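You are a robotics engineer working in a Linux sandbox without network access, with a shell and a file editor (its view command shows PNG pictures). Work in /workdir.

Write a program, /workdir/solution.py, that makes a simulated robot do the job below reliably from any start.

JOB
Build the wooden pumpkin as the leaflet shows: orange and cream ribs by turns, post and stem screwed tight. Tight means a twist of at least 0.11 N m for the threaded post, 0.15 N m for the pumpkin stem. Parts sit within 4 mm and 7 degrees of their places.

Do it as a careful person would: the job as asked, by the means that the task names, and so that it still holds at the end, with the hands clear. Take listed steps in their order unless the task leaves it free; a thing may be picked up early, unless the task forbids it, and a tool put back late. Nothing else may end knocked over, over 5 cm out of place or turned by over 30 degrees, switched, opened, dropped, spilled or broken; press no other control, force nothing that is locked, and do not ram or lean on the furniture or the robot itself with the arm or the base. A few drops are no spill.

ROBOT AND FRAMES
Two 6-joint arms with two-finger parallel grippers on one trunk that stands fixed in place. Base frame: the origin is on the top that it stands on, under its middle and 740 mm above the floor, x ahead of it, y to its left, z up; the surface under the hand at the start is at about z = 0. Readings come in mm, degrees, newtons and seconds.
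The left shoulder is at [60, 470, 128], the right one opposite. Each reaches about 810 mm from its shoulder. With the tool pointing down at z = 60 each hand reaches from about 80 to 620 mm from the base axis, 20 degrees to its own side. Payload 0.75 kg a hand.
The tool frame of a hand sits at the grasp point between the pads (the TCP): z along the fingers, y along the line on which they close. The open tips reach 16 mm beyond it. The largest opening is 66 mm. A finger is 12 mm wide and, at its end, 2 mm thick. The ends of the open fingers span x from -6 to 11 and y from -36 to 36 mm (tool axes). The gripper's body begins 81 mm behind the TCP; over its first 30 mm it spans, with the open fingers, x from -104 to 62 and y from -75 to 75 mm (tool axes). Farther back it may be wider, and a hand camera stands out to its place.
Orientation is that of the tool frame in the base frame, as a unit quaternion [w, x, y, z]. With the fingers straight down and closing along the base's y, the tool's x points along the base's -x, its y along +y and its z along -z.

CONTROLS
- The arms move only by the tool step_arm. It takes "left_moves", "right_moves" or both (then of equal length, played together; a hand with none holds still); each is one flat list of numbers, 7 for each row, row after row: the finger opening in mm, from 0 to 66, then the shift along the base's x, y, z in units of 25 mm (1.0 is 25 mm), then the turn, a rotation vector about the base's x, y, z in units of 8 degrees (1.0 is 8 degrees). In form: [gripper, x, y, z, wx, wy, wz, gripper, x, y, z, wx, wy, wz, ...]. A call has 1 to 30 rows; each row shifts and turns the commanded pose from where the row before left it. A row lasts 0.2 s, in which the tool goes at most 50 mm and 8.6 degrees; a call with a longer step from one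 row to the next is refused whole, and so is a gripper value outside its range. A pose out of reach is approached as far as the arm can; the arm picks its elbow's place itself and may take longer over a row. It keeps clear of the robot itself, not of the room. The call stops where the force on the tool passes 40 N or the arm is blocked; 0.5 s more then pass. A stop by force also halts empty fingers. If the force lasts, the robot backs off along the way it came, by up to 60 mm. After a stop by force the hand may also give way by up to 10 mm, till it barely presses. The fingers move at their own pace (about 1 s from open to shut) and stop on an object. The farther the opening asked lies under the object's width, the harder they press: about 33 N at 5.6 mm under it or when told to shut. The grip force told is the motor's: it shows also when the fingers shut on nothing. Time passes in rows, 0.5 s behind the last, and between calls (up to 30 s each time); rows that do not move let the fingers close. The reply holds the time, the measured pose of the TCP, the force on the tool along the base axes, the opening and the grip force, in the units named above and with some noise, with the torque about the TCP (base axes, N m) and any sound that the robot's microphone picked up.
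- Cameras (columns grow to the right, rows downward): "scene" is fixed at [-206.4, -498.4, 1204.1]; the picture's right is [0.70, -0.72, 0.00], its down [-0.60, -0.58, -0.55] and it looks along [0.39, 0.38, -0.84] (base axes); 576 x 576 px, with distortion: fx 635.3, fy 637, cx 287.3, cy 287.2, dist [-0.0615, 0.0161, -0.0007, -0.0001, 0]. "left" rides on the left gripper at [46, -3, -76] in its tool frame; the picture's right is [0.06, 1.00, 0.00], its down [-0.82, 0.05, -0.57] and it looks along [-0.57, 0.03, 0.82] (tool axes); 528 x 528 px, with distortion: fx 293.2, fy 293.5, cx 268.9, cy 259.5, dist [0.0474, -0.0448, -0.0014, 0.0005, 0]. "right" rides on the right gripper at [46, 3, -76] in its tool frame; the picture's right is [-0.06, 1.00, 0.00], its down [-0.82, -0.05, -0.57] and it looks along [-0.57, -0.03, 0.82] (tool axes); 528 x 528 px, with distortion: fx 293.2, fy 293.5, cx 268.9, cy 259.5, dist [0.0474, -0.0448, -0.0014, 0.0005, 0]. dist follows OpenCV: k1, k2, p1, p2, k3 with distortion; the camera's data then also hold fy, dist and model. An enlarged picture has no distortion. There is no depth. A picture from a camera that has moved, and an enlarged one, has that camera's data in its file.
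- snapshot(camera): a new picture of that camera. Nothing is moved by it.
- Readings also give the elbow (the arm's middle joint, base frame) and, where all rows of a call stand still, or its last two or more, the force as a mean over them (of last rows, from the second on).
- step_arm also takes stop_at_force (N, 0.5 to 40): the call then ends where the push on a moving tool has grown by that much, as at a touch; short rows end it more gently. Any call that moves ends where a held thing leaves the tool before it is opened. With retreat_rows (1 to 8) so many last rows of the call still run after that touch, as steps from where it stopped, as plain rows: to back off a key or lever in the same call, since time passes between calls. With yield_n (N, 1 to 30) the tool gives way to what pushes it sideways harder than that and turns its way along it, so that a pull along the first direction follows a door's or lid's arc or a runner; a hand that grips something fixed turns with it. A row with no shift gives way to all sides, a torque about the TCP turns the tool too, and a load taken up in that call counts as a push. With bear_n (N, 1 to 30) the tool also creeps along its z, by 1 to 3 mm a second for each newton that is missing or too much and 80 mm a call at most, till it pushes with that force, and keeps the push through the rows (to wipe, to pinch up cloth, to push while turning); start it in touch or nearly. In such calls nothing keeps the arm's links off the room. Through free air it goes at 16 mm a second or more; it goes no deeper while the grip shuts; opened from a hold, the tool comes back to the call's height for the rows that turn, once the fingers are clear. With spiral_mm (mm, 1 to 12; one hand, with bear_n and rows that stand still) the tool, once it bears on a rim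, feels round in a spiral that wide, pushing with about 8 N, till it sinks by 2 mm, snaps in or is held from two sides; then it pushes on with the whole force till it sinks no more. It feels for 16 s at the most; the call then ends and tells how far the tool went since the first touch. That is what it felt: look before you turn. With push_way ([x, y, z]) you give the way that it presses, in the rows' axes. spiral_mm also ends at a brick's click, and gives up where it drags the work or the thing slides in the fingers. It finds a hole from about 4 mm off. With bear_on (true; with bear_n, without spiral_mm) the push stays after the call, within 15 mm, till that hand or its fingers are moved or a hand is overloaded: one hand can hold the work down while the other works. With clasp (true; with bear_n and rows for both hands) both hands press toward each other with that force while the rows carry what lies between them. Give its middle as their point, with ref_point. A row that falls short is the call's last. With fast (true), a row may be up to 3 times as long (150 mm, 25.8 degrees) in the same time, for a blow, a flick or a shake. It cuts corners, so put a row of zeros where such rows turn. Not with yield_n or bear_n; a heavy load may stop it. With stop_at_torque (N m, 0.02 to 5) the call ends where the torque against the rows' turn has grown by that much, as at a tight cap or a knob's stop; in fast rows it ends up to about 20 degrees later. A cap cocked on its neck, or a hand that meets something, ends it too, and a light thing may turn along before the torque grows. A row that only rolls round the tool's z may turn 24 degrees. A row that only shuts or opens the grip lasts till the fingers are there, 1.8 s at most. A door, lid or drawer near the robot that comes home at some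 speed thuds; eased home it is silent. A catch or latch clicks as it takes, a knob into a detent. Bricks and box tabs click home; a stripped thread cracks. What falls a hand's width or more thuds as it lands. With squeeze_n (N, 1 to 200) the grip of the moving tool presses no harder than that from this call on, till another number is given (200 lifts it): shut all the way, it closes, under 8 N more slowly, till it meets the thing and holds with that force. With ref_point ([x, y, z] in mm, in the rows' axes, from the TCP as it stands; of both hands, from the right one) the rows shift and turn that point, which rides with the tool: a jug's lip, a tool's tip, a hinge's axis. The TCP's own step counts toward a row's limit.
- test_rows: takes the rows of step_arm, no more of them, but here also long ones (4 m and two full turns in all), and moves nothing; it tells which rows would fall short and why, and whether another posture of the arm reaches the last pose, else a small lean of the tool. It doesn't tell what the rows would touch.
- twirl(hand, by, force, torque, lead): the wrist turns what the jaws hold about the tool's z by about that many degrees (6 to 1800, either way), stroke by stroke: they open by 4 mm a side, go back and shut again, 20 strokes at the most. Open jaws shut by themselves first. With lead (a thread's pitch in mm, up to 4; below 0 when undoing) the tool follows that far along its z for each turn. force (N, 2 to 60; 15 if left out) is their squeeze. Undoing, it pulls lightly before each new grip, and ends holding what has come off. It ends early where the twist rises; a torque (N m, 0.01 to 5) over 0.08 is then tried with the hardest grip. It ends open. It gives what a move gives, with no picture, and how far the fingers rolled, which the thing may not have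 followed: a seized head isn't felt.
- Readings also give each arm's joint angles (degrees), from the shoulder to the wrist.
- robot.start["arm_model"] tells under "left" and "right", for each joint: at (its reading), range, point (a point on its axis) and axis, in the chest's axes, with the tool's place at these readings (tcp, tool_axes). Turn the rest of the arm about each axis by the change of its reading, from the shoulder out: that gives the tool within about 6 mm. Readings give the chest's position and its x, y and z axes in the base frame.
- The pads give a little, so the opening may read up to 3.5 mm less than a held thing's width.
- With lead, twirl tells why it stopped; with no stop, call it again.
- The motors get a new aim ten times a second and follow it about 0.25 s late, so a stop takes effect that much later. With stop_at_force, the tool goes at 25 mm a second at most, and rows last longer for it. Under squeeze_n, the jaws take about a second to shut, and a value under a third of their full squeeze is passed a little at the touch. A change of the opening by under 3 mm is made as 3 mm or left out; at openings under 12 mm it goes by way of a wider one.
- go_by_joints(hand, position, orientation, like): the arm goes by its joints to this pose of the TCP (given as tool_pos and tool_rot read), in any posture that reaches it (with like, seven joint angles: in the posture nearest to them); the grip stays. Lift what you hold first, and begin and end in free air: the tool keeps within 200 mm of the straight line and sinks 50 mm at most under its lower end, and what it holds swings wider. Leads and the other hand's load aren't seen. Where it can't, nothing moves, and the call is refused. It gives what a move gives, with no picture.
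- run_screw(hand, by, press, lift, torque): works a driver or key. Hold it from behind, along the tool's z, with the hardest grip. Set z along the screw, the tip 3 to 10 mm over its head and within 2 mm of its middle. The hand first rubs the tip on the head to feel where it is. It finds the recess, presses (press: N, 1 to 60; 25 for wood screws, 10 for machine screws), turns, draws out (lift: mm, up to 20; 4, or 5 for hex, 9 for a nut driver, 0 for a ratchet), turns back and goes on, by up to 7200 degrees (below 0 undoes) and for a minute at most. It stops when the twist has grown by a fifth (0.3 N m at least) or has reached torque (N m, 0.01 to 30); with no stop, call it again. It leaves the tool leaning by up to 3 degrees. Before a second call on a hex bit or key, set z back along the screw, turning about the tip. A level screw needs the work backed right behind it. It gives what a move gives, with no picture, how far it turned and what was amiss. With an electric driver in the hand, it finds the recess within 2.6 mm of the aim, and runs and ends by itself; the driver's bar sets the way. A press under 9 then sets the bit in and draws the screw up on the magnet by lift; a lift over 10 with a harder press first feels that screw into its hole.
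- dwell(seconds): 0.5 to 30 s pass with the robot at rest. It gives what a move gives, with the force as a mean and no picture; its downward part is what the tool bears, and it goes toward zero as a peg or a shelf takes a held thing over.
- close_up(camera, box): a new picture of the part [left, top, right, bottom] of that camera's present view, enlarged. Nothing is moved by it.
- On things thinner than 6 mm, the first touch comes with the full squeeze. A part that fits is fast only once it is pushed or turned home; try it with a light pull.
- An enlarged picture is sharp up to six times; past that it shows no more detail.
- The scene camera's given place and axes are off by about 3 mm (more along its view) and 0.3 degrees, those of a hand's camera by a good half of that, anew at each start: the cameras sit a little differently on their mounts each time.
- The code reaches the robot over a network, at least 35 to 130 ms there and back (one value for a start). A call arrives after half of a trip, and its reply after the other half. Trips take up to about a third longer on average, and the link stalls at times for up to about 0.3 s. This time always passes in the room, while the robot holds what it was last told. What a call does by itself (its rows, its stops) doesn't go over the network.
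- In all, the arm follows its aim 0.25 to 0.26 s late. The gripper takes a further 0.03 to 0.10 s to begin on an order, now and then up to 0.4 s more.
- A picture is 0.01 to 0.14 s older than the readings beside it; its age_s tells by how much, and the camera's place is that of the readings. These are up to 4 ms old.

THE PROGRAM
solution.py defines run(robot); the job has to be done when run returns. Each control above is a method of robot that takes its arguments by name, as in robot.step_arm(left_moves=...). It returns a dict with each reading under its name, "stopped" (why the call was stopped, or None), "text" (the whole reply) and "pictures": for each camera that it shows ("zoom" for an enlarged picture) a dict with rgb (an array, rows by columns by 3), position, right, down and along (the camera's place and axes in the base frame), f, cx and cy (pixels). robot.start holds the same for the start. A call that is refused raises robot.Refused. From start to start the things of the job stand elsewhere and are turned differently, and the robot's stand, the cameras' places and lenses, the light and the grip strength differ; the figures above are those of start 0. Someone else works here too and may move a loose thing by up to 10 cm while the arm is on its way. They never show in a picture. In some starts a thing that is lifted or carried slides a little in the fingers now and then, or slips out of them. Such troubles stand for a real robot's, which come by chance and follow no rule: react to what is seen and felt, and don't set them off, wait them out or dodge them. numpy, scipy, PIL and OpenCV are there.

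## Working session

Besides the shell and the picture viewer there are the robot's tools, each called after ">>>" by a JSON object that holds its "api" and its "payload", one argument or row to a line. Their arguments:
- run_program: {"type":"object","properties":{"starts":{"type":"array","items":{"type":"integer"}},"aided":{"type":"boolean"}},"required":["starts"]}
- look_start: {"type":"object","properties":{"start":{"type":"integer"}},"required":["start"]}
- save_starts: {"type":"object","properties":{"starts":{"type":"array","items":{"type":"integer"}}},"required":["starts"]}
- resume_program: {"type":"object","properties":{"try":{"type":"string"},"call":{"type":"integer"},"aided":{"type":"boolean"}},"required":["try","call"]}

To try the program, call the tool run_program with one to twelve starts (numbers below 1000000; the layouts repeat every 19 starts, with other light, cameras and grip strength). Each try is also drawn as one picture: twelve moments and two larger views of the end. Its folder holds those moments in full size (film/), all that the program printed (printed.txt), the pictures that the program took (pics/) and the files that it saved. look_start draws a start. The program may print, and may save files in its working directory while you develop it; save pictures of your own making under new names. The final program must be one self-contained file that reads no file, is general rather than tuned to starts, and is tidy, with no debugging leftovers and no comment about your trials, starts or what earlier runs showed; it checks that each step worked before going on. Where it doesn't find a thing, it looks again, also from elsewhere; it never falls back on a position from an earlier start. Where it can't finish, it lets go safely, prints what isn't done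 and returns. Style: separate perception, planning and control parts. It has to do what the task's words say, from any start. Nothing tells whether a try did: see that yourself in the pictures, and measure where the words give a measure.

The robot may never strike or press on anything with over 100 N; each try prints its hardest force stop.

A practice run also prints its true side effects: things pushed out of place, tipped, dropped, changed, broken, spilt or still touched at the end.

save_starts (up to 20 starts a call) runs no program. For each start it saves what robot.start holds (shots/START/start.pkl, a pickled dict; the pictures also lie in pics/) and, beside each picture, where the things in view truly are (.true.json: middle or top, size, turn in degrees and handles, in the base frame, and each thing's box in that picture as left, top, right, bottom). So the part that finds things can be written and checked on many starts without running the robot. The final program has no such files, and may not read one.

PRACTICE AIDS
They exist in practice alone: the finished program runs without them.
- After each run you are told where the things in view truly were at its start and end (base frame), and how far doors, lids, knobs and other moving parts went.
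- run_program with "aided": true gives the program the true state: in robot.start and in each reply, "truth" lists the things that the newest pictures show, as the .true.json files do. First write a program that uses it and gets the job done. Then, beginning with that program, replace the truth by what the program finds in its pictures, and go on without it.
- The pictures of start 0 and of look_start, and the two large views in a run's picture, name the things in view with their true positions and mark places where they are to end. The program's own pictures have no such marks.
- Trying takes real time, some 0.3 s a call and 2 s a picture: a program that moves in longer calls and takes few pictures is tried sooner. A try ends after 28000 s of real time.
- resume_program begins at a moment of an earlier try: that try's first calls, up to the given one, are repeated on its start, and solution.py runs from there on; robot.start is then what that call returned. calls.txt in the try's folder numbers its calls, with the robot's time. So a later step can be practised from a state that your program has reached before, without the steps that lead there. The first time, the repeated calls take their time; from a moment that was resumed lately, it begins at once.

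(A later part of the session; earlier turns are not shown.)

```bash
cd /workdir && cat src/j_eyes.py src/m_job.py src/z_run.py
```

```text
# =====================================================================================
# Perception: keeping the world in line with what the cameras show
# =====================================================================================

class Camera:
    """The scene camera, or the one on an arm."""

    def __init__(self, robot, name, arm=None):
        picture = robot.start["pictures"][name]
        self.robot, self.name = robot, name
        self.frame = arm.eye if arm else Frame(picture_pose(picture))
        self.lens = View(picture, self.frame, np.zeros(3) if arm else None)

    def faces(self, point):
        return self.lens.contains(self.lens.project(point))

    def view(self, points=None, margin=12.0):
        """A new picture: the whole one, or an enlarged one of these points."""
        if points is None:
            picture = self.robot.snapshot(camera=self.name)["pictures"][self.name]
        else:
            size = self.lens.size[0]
            pixels = np.clip(self.lens.project(points), 0, size)
            half = np.ptp(pixels, axis=0).max() / 2 + margin * self.lens.scale(points.mean(0))
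            half = np.clip(half, size / 12, size / 2 - 1)
            middle = np.clip((pixels.min(0) + pixels.max(0)) / 2, half, size - half)
            box = np.r_[middle - half, middle + half].tolist()
            picture = self.robot.close_up(camera=self.name, box=box)["pictures"]["zoom"]
        return View(picture, self.frame, self.lens.table_colour)


class Eyes:
    """Finds things and measures their poses, and with them those of the hands."""
    HAND_SLACK = (1.5, 1.5, 1.5, 0.5, 0.5, 0.5)
    SCENE_SLACK = (0.5, 0.5, 2, 0.1, 0.1, 0.05)
    RANGE_SLACK = (0, 0, 10, 0, 0, 0)
    PAD_SLACK = (3, 1, 3, 1, 4, 1)
    SEATED_SLACK = (0.3, 0.3, 0.5, 1, 1, 1)
    SCREW_SLACK = (0.3, 0.3, 1, 0.3, 0.3, 0)
    LOOSE_SLACK = (4, 4, 4, 5, 5, 5)
    TABLE = (330, 0), (330, 560)

    def __init__(self, robot, world, arms):
        self.world, self.arms = world, arms
        self.scene = Camera(robot, "scene")
        self.cameras = {arm: Camera(robot, arm.side, arm) for arm in arms}

    def balls(self):
        return np.concatenate([arm.balls() for arm in self.arms])

    def blockers(self):
        return Blockers(self.world.bodies(), self.balls())

    def holder(self, thing):
        return next((arm for arm in self.arms if arm.pads is thing.frame.parent), None)

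    def fit(self, views, things, reach=4.0, loose=()):
        """Fit things to the views. If the first is free to turn and its slots do not show, search for them."""
        fit, thing = self.fit_edges(views, things, reach, loose), things[0]
        free = thing in loose or len(things) == 1 and not self.holder(thing)
        shown, fitted = fit.support(thing.body, rims=True), [frame.local for frame in fit.frames]
        if free and thing.kind.slots and shown < 0.6:
            thing.frame.put(slots_found(views, self.blockers(), thing.world(), *thing.kind.slots))
            turned = self.fit_edges(views, things, 3, loose)
            if turned.support(thing.body, rims=True) > shown + 0.1:
                turned.starts = fit.starts
                return turned
            self.restore(fit.frames, fitted)
        return fit

    def fit_edges(self, views, things, reach, loose):
        """Fit things, the hands that hold or see them and the scene camera to the views."""
        slacks = {}
        for thing in things:
            holder = self.holder(thing)
            if holder:
                slacks.update({holder.pads: self.PAD_SLACK, holder.tool: self.HAND_SLACK})
            elif thing in loose or thing.askew and thing.frame.parent is None:
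                slacks[thing.frame] = self.LOOSE_SLACK * np.array([1, 1, 1, 1, 1, not thing.kind.round])
            elif thing.frame.parent:
                seat = self.world.mounted.get(thing, thing.home)
                thing.frame.local = seat @ from_twist(0.8 * to_twist(inverse(seat) @ thing.frame.local))
                slacks[thing.frame] = self.SCREW_SLACK if thing.kind.round else self.SEATED_SLACK
            else:
                steep = np.abs(thing.world()[2, :3]) > 0.9
                slacks[thing.frame] = np.r_[reach * ~steep, 2 * reach * steep]
        for view in views:
            if view.frame.parent:
                slacks[view.frame.parent] = self.HAND_SLACK
            elif len(views) > 1:
                slacks[view.frame] = self.SCENE_SLACK
            elif self.world.base in things:
                slacks[view.frame] = self.RANGE_SLACK
        fit = Fit(views, [body for thing in things for body in thing.bodies], slacks, self.blockers(), reach)
        for arm in self.arms:
            arm.keep_fit()
        return fit

    def restore(self, frames, places):
        for frame, place in zip(frames, places):
            frame.local = place
        for arm in self.arms:
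            arm.keep_fit()

    def undo(self, fit):
        self.restore(fit.frames, fit.starts)

    def searcher(self, view, thing, floors=()):
        """A search for a thing, with what it bears, where the view shows nothing else that is known.

        It may lie on the bodies `floors`, so these count only where they show their own colour.
        """
        group = self.world.group(thing)
        others = self.world.bodies(without=group)
        taken = view.covered([body for body in others if body.material and body not in floors])
        for body in set(floors) & set(others):
            taken |= view.covered([body]) & (view.mask(body.material) > 0.15 * view.mask(thing.body.material))
        return Search(view, thing.frame, [member.body for member in group], view.covered(others, self.balls()), taken)

    def search(self, view, thing, area):
        """Scores and poses of a thing on the table, best first."""
        search, rests = self.searcher(view, thing), thing.kind.rests
        if len(self.world.group(thing)) > 1:
            rests = spun(rests[0], 12)
        found = search.on_ground(rests, area)
        sides_up = {tuple(place[2].round(1)): place for _, place in found[::-1]}
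        places = distinct([place for _, place in found[:5]] + list(sides_up.values()))
        steps = [search.step / 2, search.step / 2, 0, 0, 0, 6 * (len(rests) > 1)]
        return ranked(polish([search], place, steps, pose(place[:3, :3].T)) for place in places) or [(0.0, None)]

    def search_askew(self, views, part, area):
        """Scores and poses of a part that leans on something or has dropped straight down, best first."""
        floors = [thing.body for thing in (self.world.base, *self.world.holders)]
        searches, middle = [self.searcher(view, part, floors) for view in views], part.body.shape.middle
        rated = [(np.mean([search.rate(place[None], 0.6 * search.step) for search in searches]), place)
                 for _, place in in_the_air(searches, area)[:500]]
        places = [place for _, place in ranked(rated)[:24]] + [shift(z=-drop) @ part.world() for drop in (0, 15, 30)]
        steps = [0.7 * searches[0].step] * 3 + [8, 8, 8 * (not part.kind.round)]
        return ranked(polish(searches, place, steps, shift(*middle)) for place in places)

    def in_sight(self, thing):
        """Whether the scene camera should see most of a thing and what it bears."""
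        group = self.world.group(thing)
        points = np.concatenate([thinned(member.points(), 20) for member in group])
        blockers = Blockers(self.world.bodies(without=group), self.balls())
        return blockers.hide(points, self.scene.lens.eye()).mean() < 0.3

    def measure(self, views, thing):
        """Fit a thing that stands free, with what it bears, to some views. Tells how well it shows, up to 1."""
        group = self.world.group(thing)
        fit = self.fit(views, group, reach=9)
        rims = [fit.support(thing.body, rims=True)] if thing.kind.slots and len(group) == 1 else []
        return np.mean([fit.support(member.body) for member in group] + rims) * self.world.rests(thing)

    def confirm(self, cameras, thing, places, least=0.45):
        """Put a thing at the best of some poses close together and tell how well it shows; 0 if under `least`."""
        group, results = self.world.group(thing), []
        frames = [member.frame for member in group] + [self.scene.frame] + [arm.tool for arm in self.arms]
        starts = [frame.local for frame in frames]
        thing.frame.put(places[0])
        points = np.concatenate([member.points() for member in group])
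        views = [camera.view(points, margin=25) for camera in cameras]
        for place in places:
            thing.frame.put(place)
            results.append((self.measure(views, thing) - tilt(place) / 3000, [frame.local for frame in frames]))
            self.restore(frames, starts)
        support, found = max(results, key=first)
        if support < least:
            return 0.0
        self.restore(frames, found)
        return support

    def confirm_best(self, cameras, thing, found, least=0.45):
        """Confirm a thing at the best of the poses that a search has found, or at a good one beside it."""
        best, middle = found[0][0], thing.body.shape.middle
        if best < 0.2:
            return 0.0
        places = [place for score, place in found
                  if score > 0.7 * best and length(carry(place, middle) - carry(found[0][1], middle)) < 30]
        places = distinct([place @ flip for place in places[:6] for flip in thing.kind.flips])
        return self.confirm(cameras, thing, places, least)

    def at_home(self, camera, part):
        """Put a part back in its holder if it shows there; say whether it does."""
        if part.holder is None or part.holder in self.world.missing:
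            return False
        last = part.world()
        part.frame.parent, part.frame.local = part.holder.frame, part.home
        fit = self.fit([camera.view(np.r_[part.points(), part.holder.points()])], self.world.group(part.holder))
        shows = fit.support(part.body) > 0.55
        if not shows:
            self.undo(fit)
            part.frame.parent, part.frame.local = None, last
        return shows

    def spot(self, camera, view, thing, area):
        """Put a thing where it shows in an area, and say whether it does. Only a hand's camera sees it askew."""
        thing.askew = False
        cameras = list(dict.fromkeys([camera, self.scene]))
        support = self.confirm_best(cameras, thing, self.search(view, thing, area))
        if support < 0.7 and thing.kind.grasps and camera is not self.scene:
            thing.askew = True
            found = self.search_askew([view, self.scene.view()], thing, area)
            thing.askew = bool(self.confirm_best(cameras, thing, found, max(support + 0.05, 0.55)))
        return support > 0 or thing.askew

    def find(self, camera, area=TABLE):
        """Look for the missing things in one picture. Those that show best are taken first."""
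        view, missing = camera.view(), self.world.missing
        scores = {thing: self.search(view, thing, area)[0][0] + thing.body.shape.radius / 200 for thing in missing}
        for thing in sorted(missing, key=lambda thing: (thing.holder is None, scores[thing]), reverse=True):
            missing.remove(thing)
            if not (self.at_home(camera, thing) or self.spot(camera, view, thing, area)):
                missing.append(thing)

    def note_leaflet(self):
        view = self.scene.view()
        outline = find_leaflet(view, view.covered(balls=self.balls()))
        if outline is not None:
            self.world.place_leaflet(outline)

    def sight_base(self, arm):
        """Calibrate an arm by where the base shows its camera to be; say whether the base shows."""
        camera, base = self.cameras[arm], self.world.base
        view = camera.view()
        if not camera.lens.table_colour.any():
            view.table_colour = camera.lens.table_colour = view.find_table_colour()
        view.frame = Frame(arm.eye.world())
        search = Search(view, base.frame, [base.body], view.covered(balls=self.balls()))
        _, place = polish([search], base.world(), (16, 16, 0, 0, 0, 0))
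        place = slots_found([view], Blockers(), place, *BASE_KIND.slots)
        view.frame.put(base.world() @ inverse(place) @ view.frame.world())
        blockers = Blockers(self.world.bodies(), placed(self.balls(), view.frame.world() @ inverse(arm.eye.world())))
        for reach in (10, 3):
            fit = Fit([view], base.bodies, {view.frame: (25, 25, 25, 6, 6, 6)}, blockers, reach)
        if min(fit.support(base.body), fit.support(base.body, rims=True)) < 0.55:
            return False
        arm.calibration.learn(arm.read, view.frame.world(), np.linalg.inv(fit.information))
        arm.refresh()
        return True

    def aim_scene(self):
        """Correct the scene camera by the base; say whether the base still shows where it was."""
        base = self.world.base
        view = self.scene.view(base.points(), margin=30)
        fit = Fit([view], base.bodies, {view.frame: (3, 3, 5, 0.3, 0.3, 0.3)}, self.blockers(), reach=12)
        shows = max(fit.support(base.body), fit.support(base.body, rims=True)) > 0.5
        if not shows:
            self.undo(fit)
        return shows

    def look_at(self, arm, part):
        """Measure a part, and what it stands in, from the arm's camera; say whether it shows where it should."""
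        carrier = self.world.carrier(part)
        things, points = self.world.group(carrier), np.r_[part.points(), carrier.points()]
        views = [camera.view(points) for camera in [self.cameras[arm]] + [self.scene] * carrier.askew]
        for reach in (4, 9):
            fit = self.fit(views, things, reach)
            if fit.support(part.body, view=views[0]) > 0.55 - 0.01 * reach:
                return True
            self.undo(fit)
        return False

    def has_risen(self, arm, holder, by):
        """Whether a holder shows higher up than where it stood."""
        places = np.array([holder.world(), shift(z=by) @ holder.world()])
        points = np.r_[holder.points(), holder.points() + by * UP]
        views = [camera.view(points) for camera in (self.scene, self.cameras[arm])]
        stayed, risen = np.mean([self.searcher(view, holder).rate(places, 3.0) for view in views], 0)
        return risen > stayed

    def gauge(self, part, onto, target, loose=()):
        """Measure a part against the thing that takes it, near the point `target`, with all the cameras."""
        things = list(dict.fromkeys([part, *self.world.group(self.world.carrier(onto))]))
        points = np.r_[part.points(), target + 45 * np.r_[np.eye(3)[:2], -np.eye(3)[:2]]]
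        views = [camera.view(points) for camera in (self.scene, *self.cameras.values()) if camera.faces(target)]
        fit = self.fit(views, things, 5, loose)
        if fit.support(part.body) < 0.7 and self.holder(part):
            support, pads = fit.support(part.body), self.holder(part).pads
            before = pads.local
            self.trace_slip(views, part)
            fit = self.fit(views, things, 5)
            if fit.support(part.body) < support:
                pads.local = before
                fit = self.fit(views, things, 2)
        return fit

    def trace_slip(self, views, part):
        """Search for how a held part has slid and turned between the pads."""
        pads, pivot = self.holder(part).pads, inverse(part.frame.local)
        searches = [self.searcher(view, part) for view in views]
        starts = [pads.world() @ turn(y=angle) @ part.frame.local for angle in (0, -15, 15)]
        _, place = max((polish(searches, start, (4, 0, 4, 0, 5, 0), pivot) for start in starts), key=first)
        pads.put(place @ pivot)


# =====================================================================================
# The job
# =====================================================================================

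RIB_SEATS = [turn(z=45 * slot) @ shift(SLOT_RADIUS) for slot in range(8)]
LEAF_SEATS = [turn(z=180 * slot) @ shift(LEAF_RADIUS, 0, CROWN_HEIGHT) for slot in range(2)]
STEM_SEAT = shift(z=CROWN_SEAT + CROWN_HEIGHT)


def same_place(one, other):
    return length(one[:3, 3] - other[:3, 3]) < 5


class Job(Hands):
    """The leaflet's steps. Each goes on from the state that it finds, so it can be tried again."""
    TRIES = 7
    CROWN_LEAD, CROWN_TOLERANCE = 3.0, 4.0

    def __init__(self, robot):
        super().__init__(robot)
        self.shares, self.doubts = {}, []

    def steps(self):
        ribs = sorted(self.world.ribs, key=lambda rib: rib.material != "orange")
        return [("finding the parts", self.survey), ("the post", self.fit_post),
                *((f"{rib.name} {count % 4 + 1}", partial(self.fit_rib, rib)) for count, rib in enumerate(ribs)),
                ("the crown", self.fit_crown), ("the stem", self.fit_stem), ("lining up the crown", self.line_up_crown),
                *((f"leaf {count + 1}", partial(self.fit_leaf, leaf)) for count, leaf in enumerate(self.world.leaves)),
                ("the last look", self.review)]

    def tighten(self, part, onto, twist):
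        borne = self.screw_down(part, onto)
        if borne < twist:
            self.doubts.append(f"the {part.name} may not be tight: it was felt to bear only {borne:.2f} N m")

    def fit_post(self):
        world = self.world
        if world.post not in world.mounted:
            self.mount(world.post, world.base, [np.eye(4)])
        self.tighten(world.post, world.base, POST_TWIST)

    def share_seats(self):
        """Give each rib the seat that is easiest to reach, the colours by turns."""
        world = self.world

        def cost(rib, seat):
            if rib in world.mounted:
                return 0 if same_place(seat, world.mounted[rib]) else 1000
            return min(self.planner.direct(rib, [world.base.world() @ seat]).cost, 100)

        costs = np.array([[cost(rib, seat) for seat in RIB_SEATS] for rib in world.ribs])
        orange = np.array([rib.material == "orange" for rib in world.ribs])
        options = [costs + 10000 * (orange[:, None] != (np.arange(8) % 2 == parity)) for parity in (0, 1)]
        best = min(options, key=lambda option: option[linear_sum_assignment(option)].sum())
        return {rib: RIB_SEATS[slot] for rib, slot in zip(world.ribs, linear_sum_assignment(best)[1])}

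    def fit_rib(self, rib):
        self.shares = self.shares or self.share_seats()
        self.mount(rib, self.world.base, [self.shares[rib]])

    def fit_crown(self):
        """Set the crown with its slots in line with the two orange ribs over which the leaves are easier to put.

        It is set a little ahead, since the stem drags it along.
        """
        world = self.world

        def cost(seat):
            places = [world.base.world() @ seat @ leaf_seat for leaf_seat in LEAF_SEATS]
            return sum(min(self.planner.direct(world.leaves[0], [place]).cost, 20) for place in places)

        orange = self.orange_bearing() + self.CROWN_LEAD
        best = min((turn(z=orange + quarter) @ shift(z=CROWN_SEAT) for quarter in (0, 90)), key=cost)
        self.mount(world.crown, world.post, spun(inverse(upright(world.post.frame.local, 0)) @ best, 180))

    def orange_bearing(self):
        """Where on the base one of the orange ribs stands."""
        return bearing(next(self.world.mounted[rib] for rib in self.world.ribs if rib.material == "orange")[:3, 3])

    def crown_bearing(self):
        """How many degrees the cameras show the crown's slots to be out of line with the orange ribs."""
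        world, points = self.world, thinned(self.world.crown.points(), 30)
        arm = min(self.arms, key=lambda arm: length(arm.tool.world()[:3, 3] - points[0]))
        self.look_toward(arm, points, facing=from_above)
        self.gauge(world.crown, world.post, world.mounted[world.crown], loose=[world.crown])
        world.mounted[world.crown] = shift(z=CROWN_SEAT) @ turn(z=bearing(world.crown.frame.local[:3, 0]))
        return wrap(bearing((inverse(world.base.world()) @ world.crown.world())[:3, 0]) - self.orange_bearing(), 90)

    def line_up_crown(self, lead=0.0):
        """Turn the crown where it is out of line. Once it is clamped the post turns with it, so no more than needed."""
        for _ in range(3):
            off = self.crown_bearing() - lead
            if abs(off) < self.CROWN_TOLERANCE:
                return
            self.swivel(self.world.crown, np.sign(off) - off)
        raise Trouble("the crown does not stay in line with the orange ribs")

    def fit_stem(self):
        world = self.world
        if world.stem not in world.mounted:
            self.mount(world.stem, world.post, [STEM_SEAT])
        self.line_up_crown(self.CROWN_LEAD)
        self.tighten(world.stem, world.post, STEM_TWIST)

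    def fit_leaf(self, leaf):
        world = self.world
        taken = [world.mounted[other] for other in world.leaves if other in world.mounted]
        self.mount(leaf, world.crown, [seat for seat in LEAF_SEATS if not any(same_place(seat, other) for other in taken)])

    def review(self):
        """Take the hands away and see that the pumpkin stands as it was built."""
        for arm in self.arms:
            self.park(arm)
        if not self.eyes.confirm([self.eyes.scene], self.world.base, [self.world.base.world()]):
            raise Trouble("the pumpkin does not show as it was built")

    def recover(self):
        """Take the hands away and find out how things stand."""
        self.shares = {}
        for action in (self.withdraw, self.park):
            for arm in self.arms:
                succeeds(action, arm)
        succeeds(self.take_stock)

    def persist(self, step):
        """Do a step, starting over where it goes wrong; say whether it got done."""
        for _ in range(self.TRIES):
            if succeeds(step):
                return True
            self.recover()
        return False

    def give_up(self):
        """Let go safely of what is held, and take the hands away."""
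        for arm in self.arms:
            if arm.part and arm.part.holder and not succeeds(self.put_back, arm):
                succeeds(self.withdraw, arm)
            if arm.part:
                succeeds(self.set_down, arm)
            succeeds(self.park, arm)


def succeeds(action, *arguments):
    try:
        action(*arguments)
    except Trouble as trouble:
        print(f"Trouble: {trouble}.")
        return False
    return True


def run(robot):
    job = Job(robot)
    steps = job.steps()
    while steps and job.persist(steps[0][1]):
        steps.pop(0)
    if steps:
        job.give_up()
        print("Not done: " + ", ".join(name for name, _ in steps) + ".")
    else:
        print("The pumpkin is built.")
    for doubt in job.doubts:
        print(f"Doubt: {doubt}.")
```

```bash
cd /workdir && cat src/l_hands.py
```

```text
# =====================================================================================
# Planning: which hands take a part to its place, and how they hold it
# =====================================================================================

Leg = namedtuple("Leg", "cost arm grasp")
LIFT, HOVER = 30.0, 16.0


def pick_place(part):
    """Where to take a part. A flat one is leant toward its holder's middle, so that the holder does not hang on it."""
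    if part.kind.round or part.holder is None or part.frame.parent is not part.holder.frame:
        return part.world()
    pivot = shift(z=-part.kind.depth / 2)
    return part.world() @ pivot @ turn(x=2.0 * np.sign(part.home[1, 3])) @ inverse(pivot)


class Planner:
    """Chooses arms and grasps. A route is the legs that a part passes through, from hand to hand."""
    HAND_OVER_COST, RETRY_COST = 8.0, 1.5

    def __init__(self, world, arms, random):
        self.world, self.arms, self.random, self.tries = world, arms, random, Counter()

    def note_try(self, part, leg):
        self.tries[part, leg.arm, id(leg.grasp)] += 1

    def price(self, part, arm, grasp):
        """The cost of a grasp. It grows with each try, so that another one gets its turn."""
        return grasp.cost + self.RETRY_COST * self.tries[part, arm, id(grasp)]

    def best_hold(self, arm, part, grasp, places, rise):
        """The best way for an arm to hold a part by a grasp at one of the places, if there is any."""
        return clear_hold(holds(arm.chain, part.kind, [grasp], places, rise)[0], arm.chain,
                          self.world.bodies(without=[part]))

    def hold(self, arm, part, grasp, places, rise):
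        hold = self.best_hold(arm, part, grasp, places, rise)
        if hold is None:
            raise Trouble(f"the {arm.side} hand has no room to hold the {part.name}")
        return hold

    def legs(self, part, grasps, places, rise):
        """The arms and grasps that hold a part at one of the places, best first."""
        bodies = self.world.bodies(without=[part])
        found = [(arm, clear_hold(choices, arm.chain, bodies))
                 for arm in self.arms for choices in holds(arm.chain, part.kind, grasps, places, rise)]
        return sorted((Leg(hold.cost + self.price(part, arm, hold.grasp), arm, hold.grasp)
                       for arm, hold in found if hold), key=first)

    def direct(self, part, places):
        """The best arm and grasp that take a part from where it is to one of the places."""
        kind, bodies, options = part.kind, self.world.bodies(without=[part]), []
        for arm in self.arms:
            picks = holds(arm.chain, kind, kind.firm_grasps, [pick_place(part)], LIFT)
            puts = holds(arm.chain, kind, kind.firm_grasps, places, kind.depth + HOVER)
            options += [(self.price(part, arm, grasp) + pick[0].cost + put[0].cost, arm, grasp, pick, put)
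                        for grasp, pick, put in zip(kind.firm_grasps, picks, puts) if pick and put]
        best = Leg(np.inf, None, None)
        for least, arm, grasp, *ends in sorted(options, key=first):
            if least < best.cost:
                ends = [clear_hold(choices, arm.chain, bodies) for choices in ends]
                if all(ends):
                    cost = self.price(part, arm, grasp) + ends[0].cost + ends[1].cost
                    best = min(best, Leg(cost, arm, grasp), key=first)
        return best

    def meeting(self, part, giver, taker):
        """The taker's grasp and both arms' postures for passing a part from one leg to the next, if that can be."""
        bodies = self.world.bodies(without=[part])
        spaces = [Space(leg.arm.chain, opening_for(leg.grasp), bodies, ()) for leg in (giver, taker)]
        grasps = (taker.grasp._replace(place=spin @ taker.grasp.place) for spin in part.kind.turns[::3])
        for taken in (grasp for grasp in grasps if leave_room(giver.grasp, grasp)):
            for postures in meetings(giver.arm.chain, giver.grasp, taker.arm.chain, taken, self.random):
                balls = [arm_balls(space.chain, joints[0], space.opening) for space, joints in zip(spaces, postures)]
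                limbs = len(UPPER_ARM) + len(FOREARM)
                if (min(gaps(balls[0][:limbs], balls[1]), gaps(balls[0], balls[1][:limbs])) > Space.MARGIN
                        and all(space.clearance(joints).min() > 30 for space, joints in zip(spaces, postures))):
                    return taken, *postures
        return None

    def route(self, part, places, holder):
        """The best route that takes a part to one of the places, from where it is or from the arm that holds it."""
        kind, rise = part.kind, part.kind.depth + HOVER
        if holder:
            hold = self.best_hold(holder, part, holder.held_grasp(), places, rise)
            direct = Leg(hold.cost if hold and hold.grasp.firm else np.inf, holder, holder.held_grasp())
        else:
            direct = self.direct(part, places)
        if direct.cost < self.HAND_OVER_COST:
            return [direct]
        picks = [direct._replace(cost=0.0)] if holder else self.legs(part, kind.grasps, [pick_place(part)], LIFT)[:50]
        puts = self.legs(part, kind.firm_grasps, places, rise)[:50]
        vias = [Leg(grasp.cost / 4, arm, grasp) for arm in self.arms
                for grasp in kind.firm_grasps[::1 + len(kind.firm_grasps) // 60]]
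        order, reached = itertools.count(), set()
        queue = sorted((leg.cost, next(order), [leg]) for leg in [direct, *picks] if leg.cost < np.inf)
        while queue:
            cost, _, route = heapq.heappop(queue)
            last = route[-1]
            if id(last) in reached or len(route) > 1 and not self.meeting(part, *route[-2:]):
                continue
            if any(last is leg for leg in [direct, *puts]):
                return route
            reached.add(id(last))
            for leg in (leg for leg in vias + puts if leg.arm is not last.arm):
                heapq.heappush(queue, (cost + leg.cost + self.HAND_OVER_COST, next(order), [*route, leg]))
        raise Trouble(f"no hand can take the {part.name} to its place")


# =====================================================================================
# Control: picking a part up and putting it in its place
# =====================================================================================

def mouth(part, onto, seat):
    """Where a part's tip is as it begins to go in."""
    return carry(onto.world() @ seat, part.kind.tip) + part.kind.depth * UP


class Hands(Cell):
    """Handles one part at a time. A seat is a part's pose in the frame of the thing that takes it."""
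    STROKE, FULL_TWIST = 160.0, 0.21
    NUDGES = (0, 0), (0, 0), (0, 0), (0, 1.3), (0, -1.3), (1.3, 0), (-1.3, 0)

    def __init__(self, robot):
        super().__init__(robot)
        self.planner = Planner(self.world, self.arms, self.random)

    def inspect(self, arm, part, near):
        """Go and look at a part with the arm's camera."""
        for joints in self.vantages(arm, thinned(part.points(), 30), near)[:2]:
            self.travel(arm, joints)
            if self.eyes.look_at(arm, part):
                return
        self.miss(part)

    def miss(self, part):
        self.world.lose(part)
        raise Trouble(f"the {part.name} is not where it was")

    def close_in(self, arm, tool, floor):
        """Bring the open fingers straight on to a pose of the tool; if they are to end at the floor, till they touch it."""
        arm.settle(tool @ BACK_OFF, within=2.0)
        arm.slide(tool @ shift(z=-6))
        arm.glide(tool[:3, 3])
        if carry(tool, FINGERTIP_CORNERS)[:, 2].min() < floor + 2.5 and tilt(tool) > 120:
            arm.touch_down()

    def reach_for(self, arm, part, grasp):
        """Bring the open fingers round a part."""
        self.inspect(arm, part, self.planner.hold(arm, part, grasp, [pick_place(part)], LIFT).joints[1])
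        hold = self.planner.hold(arm, part, grasp, [pick_place(part)], LIFT)
        tool = inverse(pick_place(part)) @ hold.place @ grasp.place
        arm.grip(opening_for(grasp))
        self.travel(arm, hold.joints[1])
        if not self.eyes.look_at(arm, part):
            self.miss(part)
        self.close_in(arm, pick_place(part) @ tool, carry(part.world(), part.body.shape.points)[:, 2].min())

    def pick(self, part, leg):
        """Take a part and lift it. Where its holder comes along, set both down again."""
        arm, holder = leg.arm, self.world.carrier(part)
        self.planner.note_try(part, leg)
        self.reach_for(arm, part, leg.grasp)
        arm.take(part, leg.grasp)
        start = arm.tool.world()
        arm.glide(start[:3, 3] + 18 * UP, within=3.0, free=False)
        arm.slide(shift(z=LIFT - 18) @ arm.tool.world())
        if holder is part.holder and self.eyes.has_risen(arm, holder, LIFT):
            arm.slide(shift(z=6) @ start)
            arm.glide(start[:3, 3], within=1.5, free=False)
            self.release(arm, holder.frame)
            raise Trouble(f"the {part.name} sticks in the {holder.name}")

    def hand_over(self, part, leg):
        """Pass a part from the hand that holds it to the other one."""
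        giver, taker = self.other(leg.arm), leg.arm
        meeting = self.planner.meeting(part, Leg(0.0, giver, giver.held_grasp()), leg)
        if meeting is None:
            raise Trouble(f"the hands can't meet at the {part.name}")
        grasp, giving, taking = meeting
        self.travel(giver, giving[0])
        taker.grip(opening_for(grasp))
        self.travel(taker, taking[1])
        for back in (BACK_OFF, shift(z=-30)):
            fit = self.eyes.gauge(part, part, carry(part.world(), grasp.place[:3, 3]))
            if fit.support(part.body) < 0.45:
                raise Trouble(f"the {part.name} does not show in the {giver.side} hand")
            taker.settle(part.world() @ grasp.place @ back, within=1.5)
        taker.slide(part.world() @ grasp.place @ shift(z=-6))
        taker.glide(carry(part.world(), grasp.place[:3, 3]))
        taker.take(part, grasp)
        giver.let_go()
        giver.slide(giver.tool.world() @ BACK_OFF @ BACK_OFF)

    def fetch(self, part, places):
        """Get a part into a hand that can take it to one of the places. Gives that arm."""
        if self.world.carrier(part) in self.world.missing:
            raise Trouble(f"the {part.name} is not to be seen")
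        holder = self.eyes.holder(part)
        route = self.planner.route(part, places, holder)
        if not holder:
            self.pick(part, route[0])
        for leg in route[1:]:
            self.hand_over(part, leg)
        return route[-1].arm

    def watch(self, arm, target, line):
        """Take the other arm to where it sees the lower end of the held part from the side, at best along a line."""
        watcher, part = self.other(arm), arm.part
        points = part.points()
        points = np.r_[thinned(points[points[:, 2] < points[:, 2].min() + 35], 20), target + 6 * np.eye(3)]
        swept = np.r_[arm.balls(), arm.balls() - [0, 0, 40, 0], arm.balls() + [0, 0, 40, 0]]
        self.look_toward(watcher, points, others=swept,
                         facing=lambda ways: 0.6 * np.abs(ways @ line) + 0.4 * from_side(ways))

    def offset(self, part, onto, seat):
        """Where the part's tip is from the mouth of its place."""
        return carry(part.world(), part.kind.tip) - mouth(part, onto, seat)

    def aim(self, arm, onto, seat, gap):
        """Bring the held part's tip right over its place, `gap` above it, by the joints' readings."""
        kind = arm.part.kind
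        arm.settle(shift(z=kind.depth + gap) @ onto.world() @ seat @ inverse(arm.in_hand()),
                   carry(arm.in_hand(), kind.tip))

    def gauge(self, part, onto, seat, loose=()):
        """Measure a part against its place. Tells how well the part shows, up to 1."""
        fit = self.eyes.gauge(part, onto, mouth(part, onto, seat), loose)
        carrier = self.world.carrier(onto)
        if fit.support(*(thing.body for thing in self.world.group(carrier) if thing is not part)) < 0.4:
            self.eyes.undo(fit)
            raise Trouble(f"the {carrier.name} is not where it was")
        return fit.support(part.body)

    def align(self, arm, onto, seat, gap, within):
        """Aim till the cameras confirm it."""
        part = arm.part
        for _ in range(4):
            if self.gauge(part, onto, seat) < 0.45:
                raise Trouble(f"the {part.name} does not show in the {arm.side} hand")
            offset = self.offset(part, onto, seat)
            turned = to_twist(part.world() @ inverse(onto.world() @ seat))[3:]
            if length(offset[:2]) < within and abs(offset[2] - gap) < max(1.5, gap / 3) and np.abs(turned).max() < 1.2:
                return
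            self.aim(arm, onto, seat, gap)

    def hover(self, arm, onto, seats):
        """Bring the held part over one of the seats. Gives that seat."""
        part, kind = arm.part, arm.part.kind
        hold = self.planner.hold(arm, part, arm.held_grasp(), [onto.world() @ seat for seat in seats], kind.depth + HOVER)
        seat = inverse(onto.world()) @ hold.place
        self.travel(arm, hold.joints[2])
        self.watch(arm, mouth(part, onto, seat), arm.tool.world()[:3, 1])
        self.align(arm, onto, seat, HOVER, within=2.0)
        return seat

    def press_in(self, arm, onto, seat):
        """Lower the held part, steering its tip, till it stops; tell how deep it has gone."""
        part = arm.part
        tip = carry(arm.in_hand(), part.kind.tip)
        for _ in range(50):
            x, y, gap = self.offset(part, onto, seat)
            if gap < -part.kind.depth - 2:
                break
            if gap < -2.5:
                arm.creep((0, 0, -3), tip)
            elif gap > 1 and np.hypot(x, y) > 0.9 + 0.3 * max(gap - 3, 0):
                arm.creep((-x, -y, np.clip(3 - gap, -2, 1)), tip, free=gap > 2)
            else:
                arm.creep((-x, -y, -2), tip)
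            if arm.overtravel() > (5 if gap > -3 else 7):
                break
        return -self.offset(part, onto, seat)[2]

    def insert(self, arm, onto, seat):
        """Put the held part in. Where it meets a rim, look from another side; then try a little to each side."""
        part, depth, target = arm.part, arm.part.kind.entry, mouth(arm.part, onto, seat)
        for count, nudge in enumerate(self.NUDGES):
            arm.ease()
            self.aim(arm, onto, seat, 5)
            if count in (1, 2):
                self.watch(arm, target, unit(np.cross(target - self.other(arm).eye.world()[:3, 3], UP)))
            self.gauge(part, onto, seat)
            if self.press_in(arm, onto, seat @ shift(*nudge)) > depth - 2:
                self.gauge(part, onto, seat)
                if -self.offset(part, onto, seat)[2] > depth - 2:
                    return
        raise Trouble(f"the {part.name} does not go in")

    def release(self, arm, frame):
        """Leave the held part on a frame, or on the table."""
        arm.ease()
        arm.part.frame.attach(frame)
        arm.let_go()
        arm.slide(arm.tool.world() @ BACK_OFF)

    def off_seat(self, part, onto, seat):
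        """How far the cameras show a part to be from a seat, in mm and degrees."""
        part.frame.parent, part.frame.local = onto.frame, seat
        if self.gauge(part, onto, seat, loose=[part]) < 0.45:
            self.miss(part)
        return to_twist(inverse(seat) @ part.frame.local)

    def check_seated(self, part, onto, seat):
        off = self.off_seat(part, onto, seat)
        if length(off[:2]) > 5 or abs(off[2]) > 2.8 or length(off[3:5]) > 5.5:
            self.world.unmount(part)
            raise Trouble(f"the {part.name} does not sit right")

    def mount(self, part, onto, seats):
        """Put a part in one of the seats; a screw only as far as it goes without turning."""
        arm = self.fetch(part, [onto.world() @ seat for seat in seats])
        seat = self.hover(arm, onto, seats)
        self.insert(arm, onto, seat)
        self.release(arm, onto.frame)
        self.check_seated(part, onto, shift(z=part.kind.depth - part.kind.entry) @ seat)
        self.world.mounted[part] = seat

    def reach_down(self, part):
        """Bring a hand upright round a part, with room to turn. Gives the arm and its grasp."""
        legs = self.planner.legs(part, [grasp for grasp in part.kind.grasps if grasp.cost == 0], [part.world()], LIFT)
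        if not legs:
            raise Trouble(f"no hand reaches the {part.name} from above")
        _, arm, grasp = legs[0]
        if gaps(self.other(arm).balls(), np.array([[*carry(part.world(), grasp.place[:3, 3]) + 130 * UP, 130]])) < 0:
            self.park(self.other(arm))
        self.reach_for(arm, part, grasp)
        return arm, grasp

    def stroke(self, arm, friction):
        """Turn the gripped part till the wrist is at its end; once it turns hard, only a little further.

        Gives the highest twist that the part has borne, and whether it turned hard.
        """
        twists, end, hard = [0.0], self.STROKE, False
        while arm.command[5] < end and np.mean(twists[-2:]) < self.FULL_TWIST:
            step = 4 if hard or len(twists) < 4 or max(twists[-2:]) > 0.08 else 20
            try:
                twists.append(arm.roll(min(arm.command[5] + step, end), step=8) - friction)
            except Stop:
                hard = True
                break
            if np.mean(twists[-2:]) > 0.1:
                end, hard = min(end, arm.command[5] + 16), True
        return np.convolve(twists, [0.5, 0.5]).max(), hard

    def screw_down(self, part, onto):
        """Turn a mounted part till it bears the full twist, or the fingers keep slipping, or the base turns along.

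        Gives the highest twist that it has borne.
        """
        seat, borne, hard_strokes = self.world.mounted[part], 0.0, 0
        arm, grasp = self.reach_down(part)
        arm.roll(-self.STROKE)
        friction = np.mean([arm.roll(arm.command[5] + 4) for _ in range(8)][1:])
        base, hard = self.world.base.world(), False
        for _ in range(12):
            arm.roll(-40 + 9 * hard_strokes if hard else -self.STROKE)
            self.gauge(part, onto, seat)
            if abs(to_twist(inverse(base) @ self.world.base.world())[5]) > 6:
                break
            tool = upright(onto.world() @ seat) @ grasp.place
            tool[:2, 3] = carry(part.world(), grasp.place[:3, 3])[:2]
            arm.settle(tool @ turn(z=bearing((inverse(tool) @ arm.tool.world())[:3, 0])), within=0.7)
            arm.grip(0.0)
            arm.creep((0, 0, -3))
            twist, hard = self.stroke(arm, friction)
            borne, hard_strokes = max(borne, twist), hard_strokes + 1 if hard else 0
            arm.ease()
            arm.grip(opening_for(grasp))
            if borne >= self.FULL_TWIST or hard_strokes == 4:
                break
        arm.slide(arm.tool.world() @ BACK_OFF)
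        self.look_toward(arm, thinned(part.points(), 30), facing=from_side)
        if borne < 0.1 or self.off_seat(part, onto, seat)[2] > 2.5:
            raise Trouble(f"the {part.name} does not screw down")
        return borne

    def swivel(self, part, by):
        """Turn a mounted part by some degrees about its upright axis."""
        arm, grasp = self.reach_down(part)
        arm.grip(0.0)
        goal = arm.read[5] - by
        for _ in range(3):
            arm.roll(arm.command[5] + goal - arm.read[5], step=4)
        arm.grip(opening_for(grasp))
        arm.slide(arm.tool.world() @ BACK_OFF)

    def withdraw(self, arm):
        """Take a hand off whatever it was at."""
        slipped = arm.part and not arm.holding()
        if slipped:
            self.world.lose(arm.part)
            arm.part = None
        arm.ease()
        if not arm.part and arm.opening < arm.gap + 1 < OPEN - 3:
            arm.grip(min(OPEN, arm.gap + 20))
        if slipped or self.space(arm).clearance(arm.joints)[0] < 12:
            arm.slide(shift(z=LIFT) @ arm.tool.world() if arm.part else arm.tool.world() @ BACK_OFF)

    def put_back(self, arm):
        """Return the held part to its holder."""
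        part = arm.part
        self.insert(arm, part.holder, self.hover(arm, part.holder, [part.home]))
        self.release(arm, part.holder.frame)

    def set_down(self, arm):
        """Lower the held part on to a free spot of the table and let it go."""
        part, spots = arm.part, ground_spots(*Eyes.TABLE, 60)
        for body in self.world.bodies(without=[part]):
            spots = spots[body.shape.distance(carry(inverse(body.world()), spots)) > part.body.shape.radius]
        rest = pose(part.world()[:3, :3], (part.world()[2, 3] - part.points()[:, 2].min() + 3) * UP)
        hold = self.planner.hold(arm, part, arm.held_grasp(),
                                 [shift(*spot) @ turned for spot in spots for turned in spun(rest, 90)], LIFT)
        self.travel(arm, hold.joints[2])
        arm.slide(hold.place @ hold.grasp.place)
        self.release(arm, None)
```

```bash
cd /workdir && rm -rf old/src_ctx10 && cp -r src old/src_ctx10 && cat src/*.py > solution.py && python3 -c "import solution" && cat dbg.py x10.py x14.py
```

```text
# ---- development aids ----
import time as _time, pickle as _pickle, os as _os, traceback as _tb
np.set_printoptions(linewidth=220, suppress=True, precision=2)
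class _D: fuse=None; drops=0; chance=0; rng=np.random.default_rng(1); n=0; truth={}; t0=_time.process_time(); clock=0; pics=0; log=[]; cell=None; save=True; seen={}; watch=('green crown','threaded post','pumpkin stem','round pumpkin base')
import builtins as _b
def _log(*a):
    with open('log.txt','a') as f: _b.print(*a,file=f)
def print(*a,**k): _log(*a); _b.print(*a)
def say(*a): _log(f"[{_D.n:3d} {_D.clock:5.0f}s cpu{_time.process_time()-_D.t0:4.0f}]", *a)
class Spy:
    def __init__(s, robot): s.r=robot; s.start=robot.start; s.Refused=robot.Refused; s._truth(robot.start)
    def _truth(s, r):
        t=r.get('truth')
        if t:
            _D.truth=t['things'] if isinstance(t,dict) else t
            for x in _D.truth:
                if x['name'] in _D.watch:
                    now=(*np.round(x['centre']).astype(int).tolist(),round(x['yaw']),round(x['tilt'])); old=_D.seen.get(x['name'],(9999,)*5)
                    if now[3]!=old[3] or np.abs(np.subtract(now,old)).max()>1: _D.seen[x['name']]=now; say('      TRUE',x['name'],now)
    def _sabotage(s,name,k):
        key=next((a for a in k if a.endswith('_moves')),None)
        arm=_D.cell and key and next(a for a in _D.cell.arms if key.startswith(a.side))
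        if name!='step_arm' or not arm or not arm.part or _D.fuse is None or k[key][0]>1: return None
        rows=len(k[key])//7
        if _D.fuse>=rows: _D.fuse-=rows; return None
        head=k[key][:7*_D.fuse]; _D.fuse=None; _D.drops+=1; wide=min(66.0,arm.gap+6)
        mv=k[key][len(head):len(head)+14]; mv[0::7]=[wide]*(len(mv)//7)
        s.r.step_arm(**{key:(head+mv)[-210:]}); s.r.step_arm(**{key:[wide,0,0,0,0,0,0]}); z=-arm.tool.world()[:3,2]
        r=s.r.step_arm(**{key:[0.0,0,0,0,0,0,0]}); _D.n+=2; r['stopped']='SABOTAGE '+arm.part.name+f' at {arm.part.world()[:3,3].round()}'
        return r
    def __getattr__(s, name):
        def call(**k):
            r=s._sabotage(name,k) or getattr(s.r,name)(**k); _D.n+=1; _D.clock=r.get('clock',_D.clock); s._truth(r); _D.last=r
            if 'right_ft_torque' in r: _D.move=r
            if r.get('stopped'): say('STOPPED',name,r['stopped'])
            for a in r:
                if a not in('stopped','text','truth','pictures','taken','clock') and not a.startswith(('left_','right_','chest')) and 'joints allow' not in a and 'times;' not in a: say('NOTE',name,a,':',r[a])
            return r
        return call
def _overlay(fit,view,size=528):
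    im=view.rgb.copy(); 
    for c in fit.contours:
        if c.view is not view: continue
        uv=view.project(c.points,c.body.world())
        for p,o in zip(uv,c.hits()): cv2.circle(im,tuple(np.round(p*16).astype(int)),14,(0,255,0) if o else (255,0,255),-1,cv2.LINE_AA,4)
    return cv2.resize(im,(size,size),interpolation=cv2.INTER_AREA)
_Fit=Fit
class Fit(_Fit):
    def __init__(s,views,bodies,slacks,blockers,reach=6.0):
        _Fit.__init__(s,views,bodies,slacks,blockers,reach)
        names={}
        if _D.cell:
            names={t.frame:t.name for t in _D.cell.world.things}
            for a in _D.cell.arms: names[a.tool]=a.side; names[a.pads]='pads'
        _D.pics+=1; tag=f'f{_D.n:04d}_{_D.pics}'
        big=[(names.get(f,'cam'),c) for f,c in zip(s.frames,s.changes) if np.abs(c).max()>0.6]
        say('  fit',tag,' '.join(f"{names.get(b.frame,'?').split()[-1]}:"+'/'.join(f'{s.support(b,view=v):.2f}' for v in views) for b in bodies if b.material),'|',' '.join(f'{n}{np.round(c,1)}' for n,c in big))
        for b in bodies:
            cs=[c for c in s.contours if c.body is b and c.rim.any()]
            if cs and len(bodies)<3 or cs and b.material=='green' and b.frame in slacks and np.min(slacks[b.frame])>3: say('  rims',tag,names.get(b.frame,'?'),*[f'{c.view.size[0]}:'+np.array2string(np.percentile(c.contrast[c.rim]*(np.abs(c.misses())<c.tolerance)[c.rim],[25,50,75])) for c in cs],round(s.support(b,rims=True),2))
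        if _D.save: cv2.imwrite(tag+'.jpg',np.hstack([_overlay(s,v) for v in views])[...,::-1],[cv2.IMWRITE_JPEG_QUALITY,88])
_cell_init=Cell.__init__
def _ci(s,robot): _D.cell=s; _cell_init(s,robot)
Cell.__init__=_ci
def trace(cls,*names):
    for name in names:
        def wrap_(f,name=name):
            def g(s,*a,**k):
                say(name,*[getattr(x,'name',getattr(x,'side','')) for x in (s,*a) if hasattr(x,'name') or hasattr(x,'side')])
                try: return f(s,*a,**k)
                except Trouble as e: say('TROUBLE in',name,':',e); raise
            return g
        setattr(cls,name,wrap_(getattr(cls,name)))
def truth(*words):
    for t in _D.truth:
        if any(w in t['name'] for w in words): say('  truth',t['name'],t['centre'],'yaw',t['yaw'],'tilt',t['tilt'],t['foot_top_z'])
def show_world(cell):
    for t in cell.world.things:
        if t.frame.parent is None: say('  world',t.name,t.world()[:3,3],round(bearing(t.world()[:,0]),1),'MISSING' if t in cell.world.missing else '')
_learn=Calibration.learn
def _le(s,*a):
    _learn(s,*a); say('  calib',np.array([length(w@to_twist(b@s.chain.tool(s.true(r))@s.mount)) for r,b,w in s.sightings]),s.values[[1,2,3,4,5,18,19,20,21,22,23]])
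Calibration.learn=_le
def dump(cell,name):
    """checkpoint of the program's knowledge"""
    w=cell.world; frames=[t.frame for t in w.things]+[a.pads for a in cell.arms]
    st=dict(things=[(t.frame.local,None if t.frame.parent is None else frames.index(t.frame.parent)) for t in w.things],missing=[w.things.index(t) for t in w.missing],
        fixtures=w.fixtures[3:] and [(b.shape.facets[0][0][:,:2],b.shape.far) for b in w.fixtures[3:]],scene=cell.eyes.scene.frame.local,
        arms=[dict(d={k:getattr(a,k) for k in('fix','opening','command','in_step','wanted','play','most_play','owed','read','gap')},cal=a.calibration.values,pads=a.pads.local,colour=cell.eyes.cameras[a].lens.table_colour,
                   part=a.part and w.things.index(a.part),grasp=a.grasp and tuple(a.grasp)) for a in cell.arms],mounted={w.things.index(t):x for t,x in w.mounted.items()},shares={w.things.index(t):x for t,x in cell.shares.items()})
    _pickle.dump(st,open(name+'.pkl','wb')); say('CHECKPOINT',name,'call',_D.n)
def load(cls,robot,start,path):
    spy=Spy(robot); spy.start=_pickle.load(open(f'/workdir/shots/{start}/start.pkl','rb')); cell=cls(spy); st=_pickle.load(open(path,'rb'))
    w=cell.world; frames=[t.frame for t in w.things]+[a.pads for a in cell.arms]
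    for t,(l,p) in zip(w.things,st['things']): t.frame.local=l; t.frame.parent=None if p is None else frames[p]
    w.missing=[w.things[k] for k in st['missing']]
    for o,h in st['fixtures']: w.place_leaflet(o)
    cell.eyes.scene.frame.local=st['scene']; w.mounted={w.things[k]:x for k,x in st['mounted'].items()}; cell.shares={w.things[k]:x for k,x in st['shares'].items()}
    for a,d in zip(cell.arms,st['arms']):
        a.__dict__.update(d['d']); a.calibration.adopt(np.r_[d['cal'],np.zeros(24-len(d['cal']))]); a.pads.local=d['pads']; cell.eyes.cameras[a].lens.table_colour=d['colour']
        a.part=None if d['part'] is None else w.things[d['part']]; a.grasp=d['grasp'] and Grasp(*(*d['grasp'],True)[:4]); a.refresh()
    return cell
_creep=Arm.creep; _D.creeps=[]
def _cr(s,step,point=(0,0,0),free=False):
    c0,r0,p0=s.command,s.read,carry(s.tool.world(),point); _creep(s,step,point,free)
    _D.creeps.append((_D.n,s.side,free,c0,r0,s.command,s.read,np.array(step,float),carry(s.tool.world(),point)-p0,s.most_play))
    if len(_D.creeps)%20==0: _pickle.dump(_D.creeps,open('creeps.pkl','wb'))
Arm.creep=_cr
def after(cls,name,show):
    f=getattr(cls,name)
    def g(s,*a,**k):
        n=_D.n; r=f(s,*a,**k); t=show(s,r,_D.n-n,*a,**k)
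        if t: say(*t)
        return r
    setattr(cls,name,g)
def _rel(part,onto,seat): return to_twist(inverse(onto.world()@seat)@part.world())
after(Hands,'gauge',lambda s,sup,n,part,onto,seat,loose=():('   gauge',s.offset(part,onto,seat),_rel(part,onto,seat)[3:],f'sup {sup:.2f}',*[to_twist(a.pads.local) for a in s.arms if a.part]))
after(Hands,'press_in',lambda s,r,n,arm,*a:('   pressed',round(r,1),'calls',n,arm.force,arm.most_play))
after(Hands,'off_seat',lambda s,r,n,part,onto,seat:('   OFFSEAT',part.name,r))
def _yaw(n): return next((t['yaw'] for t in _D.truth if t['name']==n),np.nan)
def _true_crown(): return wrap(_yaw('green crown')-_yaw('orange rib'),90)
after(Job,'crown_bearing',lambda s,r,n:('   CROWN',round(r,1),'true',_true_crown()))
after(Hands,'screw_down',lambda s,r,n,part,*a:('   SCREWED',part.name,round(r,3)))
after(Planner,'route',lambda s,r,n,part,*a:('   ROUTE',part.name,[(l.arm.side,round(float(l.cost),1),np.round(l.grasp.place[:3,3]).tolist(),round(180-tilt(l.grasp.place))) for l in r]))
after(Eyes,'confirm',lambda s,r,n,cam,t,p,least=0:('   confirm',[c.name for c in cam],t.name,round(float(r),2),'askew' if t.askew else '',t.world()[:3,3],round(tilt(t.world()))))
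after(Hands,'stroke',lambda s,r,n,arm,fr:('   stroke',round(r[0],3),r[1],'friction',round(fr,3),'calls',n,'gap',arm.gap))
after(Arm,'take',lambda s,r,n,*a:('   took',s.gap,_D.move[s.side+'_finger_force']))
trace(Hands,'pick','hover','release','screw_down')
def _fuse(s,r,n,part,g):
    _D.fuse=int(_D.rng.integers(2,75)) if _D.rng.random()<_D.chance and not getattr(part,'dropped',0) else None
    if _D.fuse: part.dropped=1
after(Arm,'take',_fuse)
def _found(s,r,n,cam,view,t,area):
    if r and t.kind.grasps:
        mid=carry(t.world(),t.body.shape.middle); near=[x for x in _D.truth if t.name.split()[-1] in x['name']]
        x=min(near,key=lambda x:length(x['centre']-mid),default=None)
        return ('   SPOT',cam.name,t.name,'askew' if t.askew else '',mid.round(),round(tilt(t.world())),'true',x and (x['centre'],x['tilt'],x['foot_top_z']))
after(Eyes,'spot',_found)
_rate=Search.rate
def _hr(s,arm,holder,by):
    out=[]
    def rate(x,p,b): r=_rate(x,p,b); out.append(r.round(2)); return r
    Search.rate=rate
    try: r=_has(s,arm,holder,by)
    finally: Search.rate=_rate
    say('   RISEN',holder.name,r,*out); return r
_has=Eyes.has_risen; Eyes.has_risen=_hr
trace(Hands,'hand_over','swivel','withdraw')
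trace(Job,'recover','take_stock')
def run(robot):
    job=Job(Spy(robot)); steps=job.steps(); _D.save=False
    try:
        while steps and job.persist(steps[0][1]):
            dump(job,"s%02d"%(16-len(steps))); steps.pop(0); _D.save=True
        if steps: job.give_up(); print("NOT DONE: "+", ".join(n for n,_ in steps))
        else: print("BUILT")
    except Exception: print(_tb.format_exc()[-1200:])
    print(job.doubts)
trace(Hands,'hand_over','swivel','withdraw')
trace(Job,'recover','take_stock')
def run(robot):
    job=Job(Spy(robot)); steps=job.steps(); _D.save=False
    _D.chance=0.35; _D.rng=np.random.default_rng(int(abs(robot.start['right_ft_force'][1])*1000+abs(robot.start['left_tool_pos'][0])*10+abs(robot.start['left_tool_pos'][1])*77))
    try:
        while steps and job.persist(steps[0][1]):
            dump(job,"s%02d"%(16-len(steps))); steps.pop(0); _D.save=True
        if steps: job.give_up(); print("NOT DONE: "+", ".join(n for n,_ in steps))
        else: print("BUILT")
    except Exception: print(_tb.format_exc()[-1200:])
    print(job.doubts)
```

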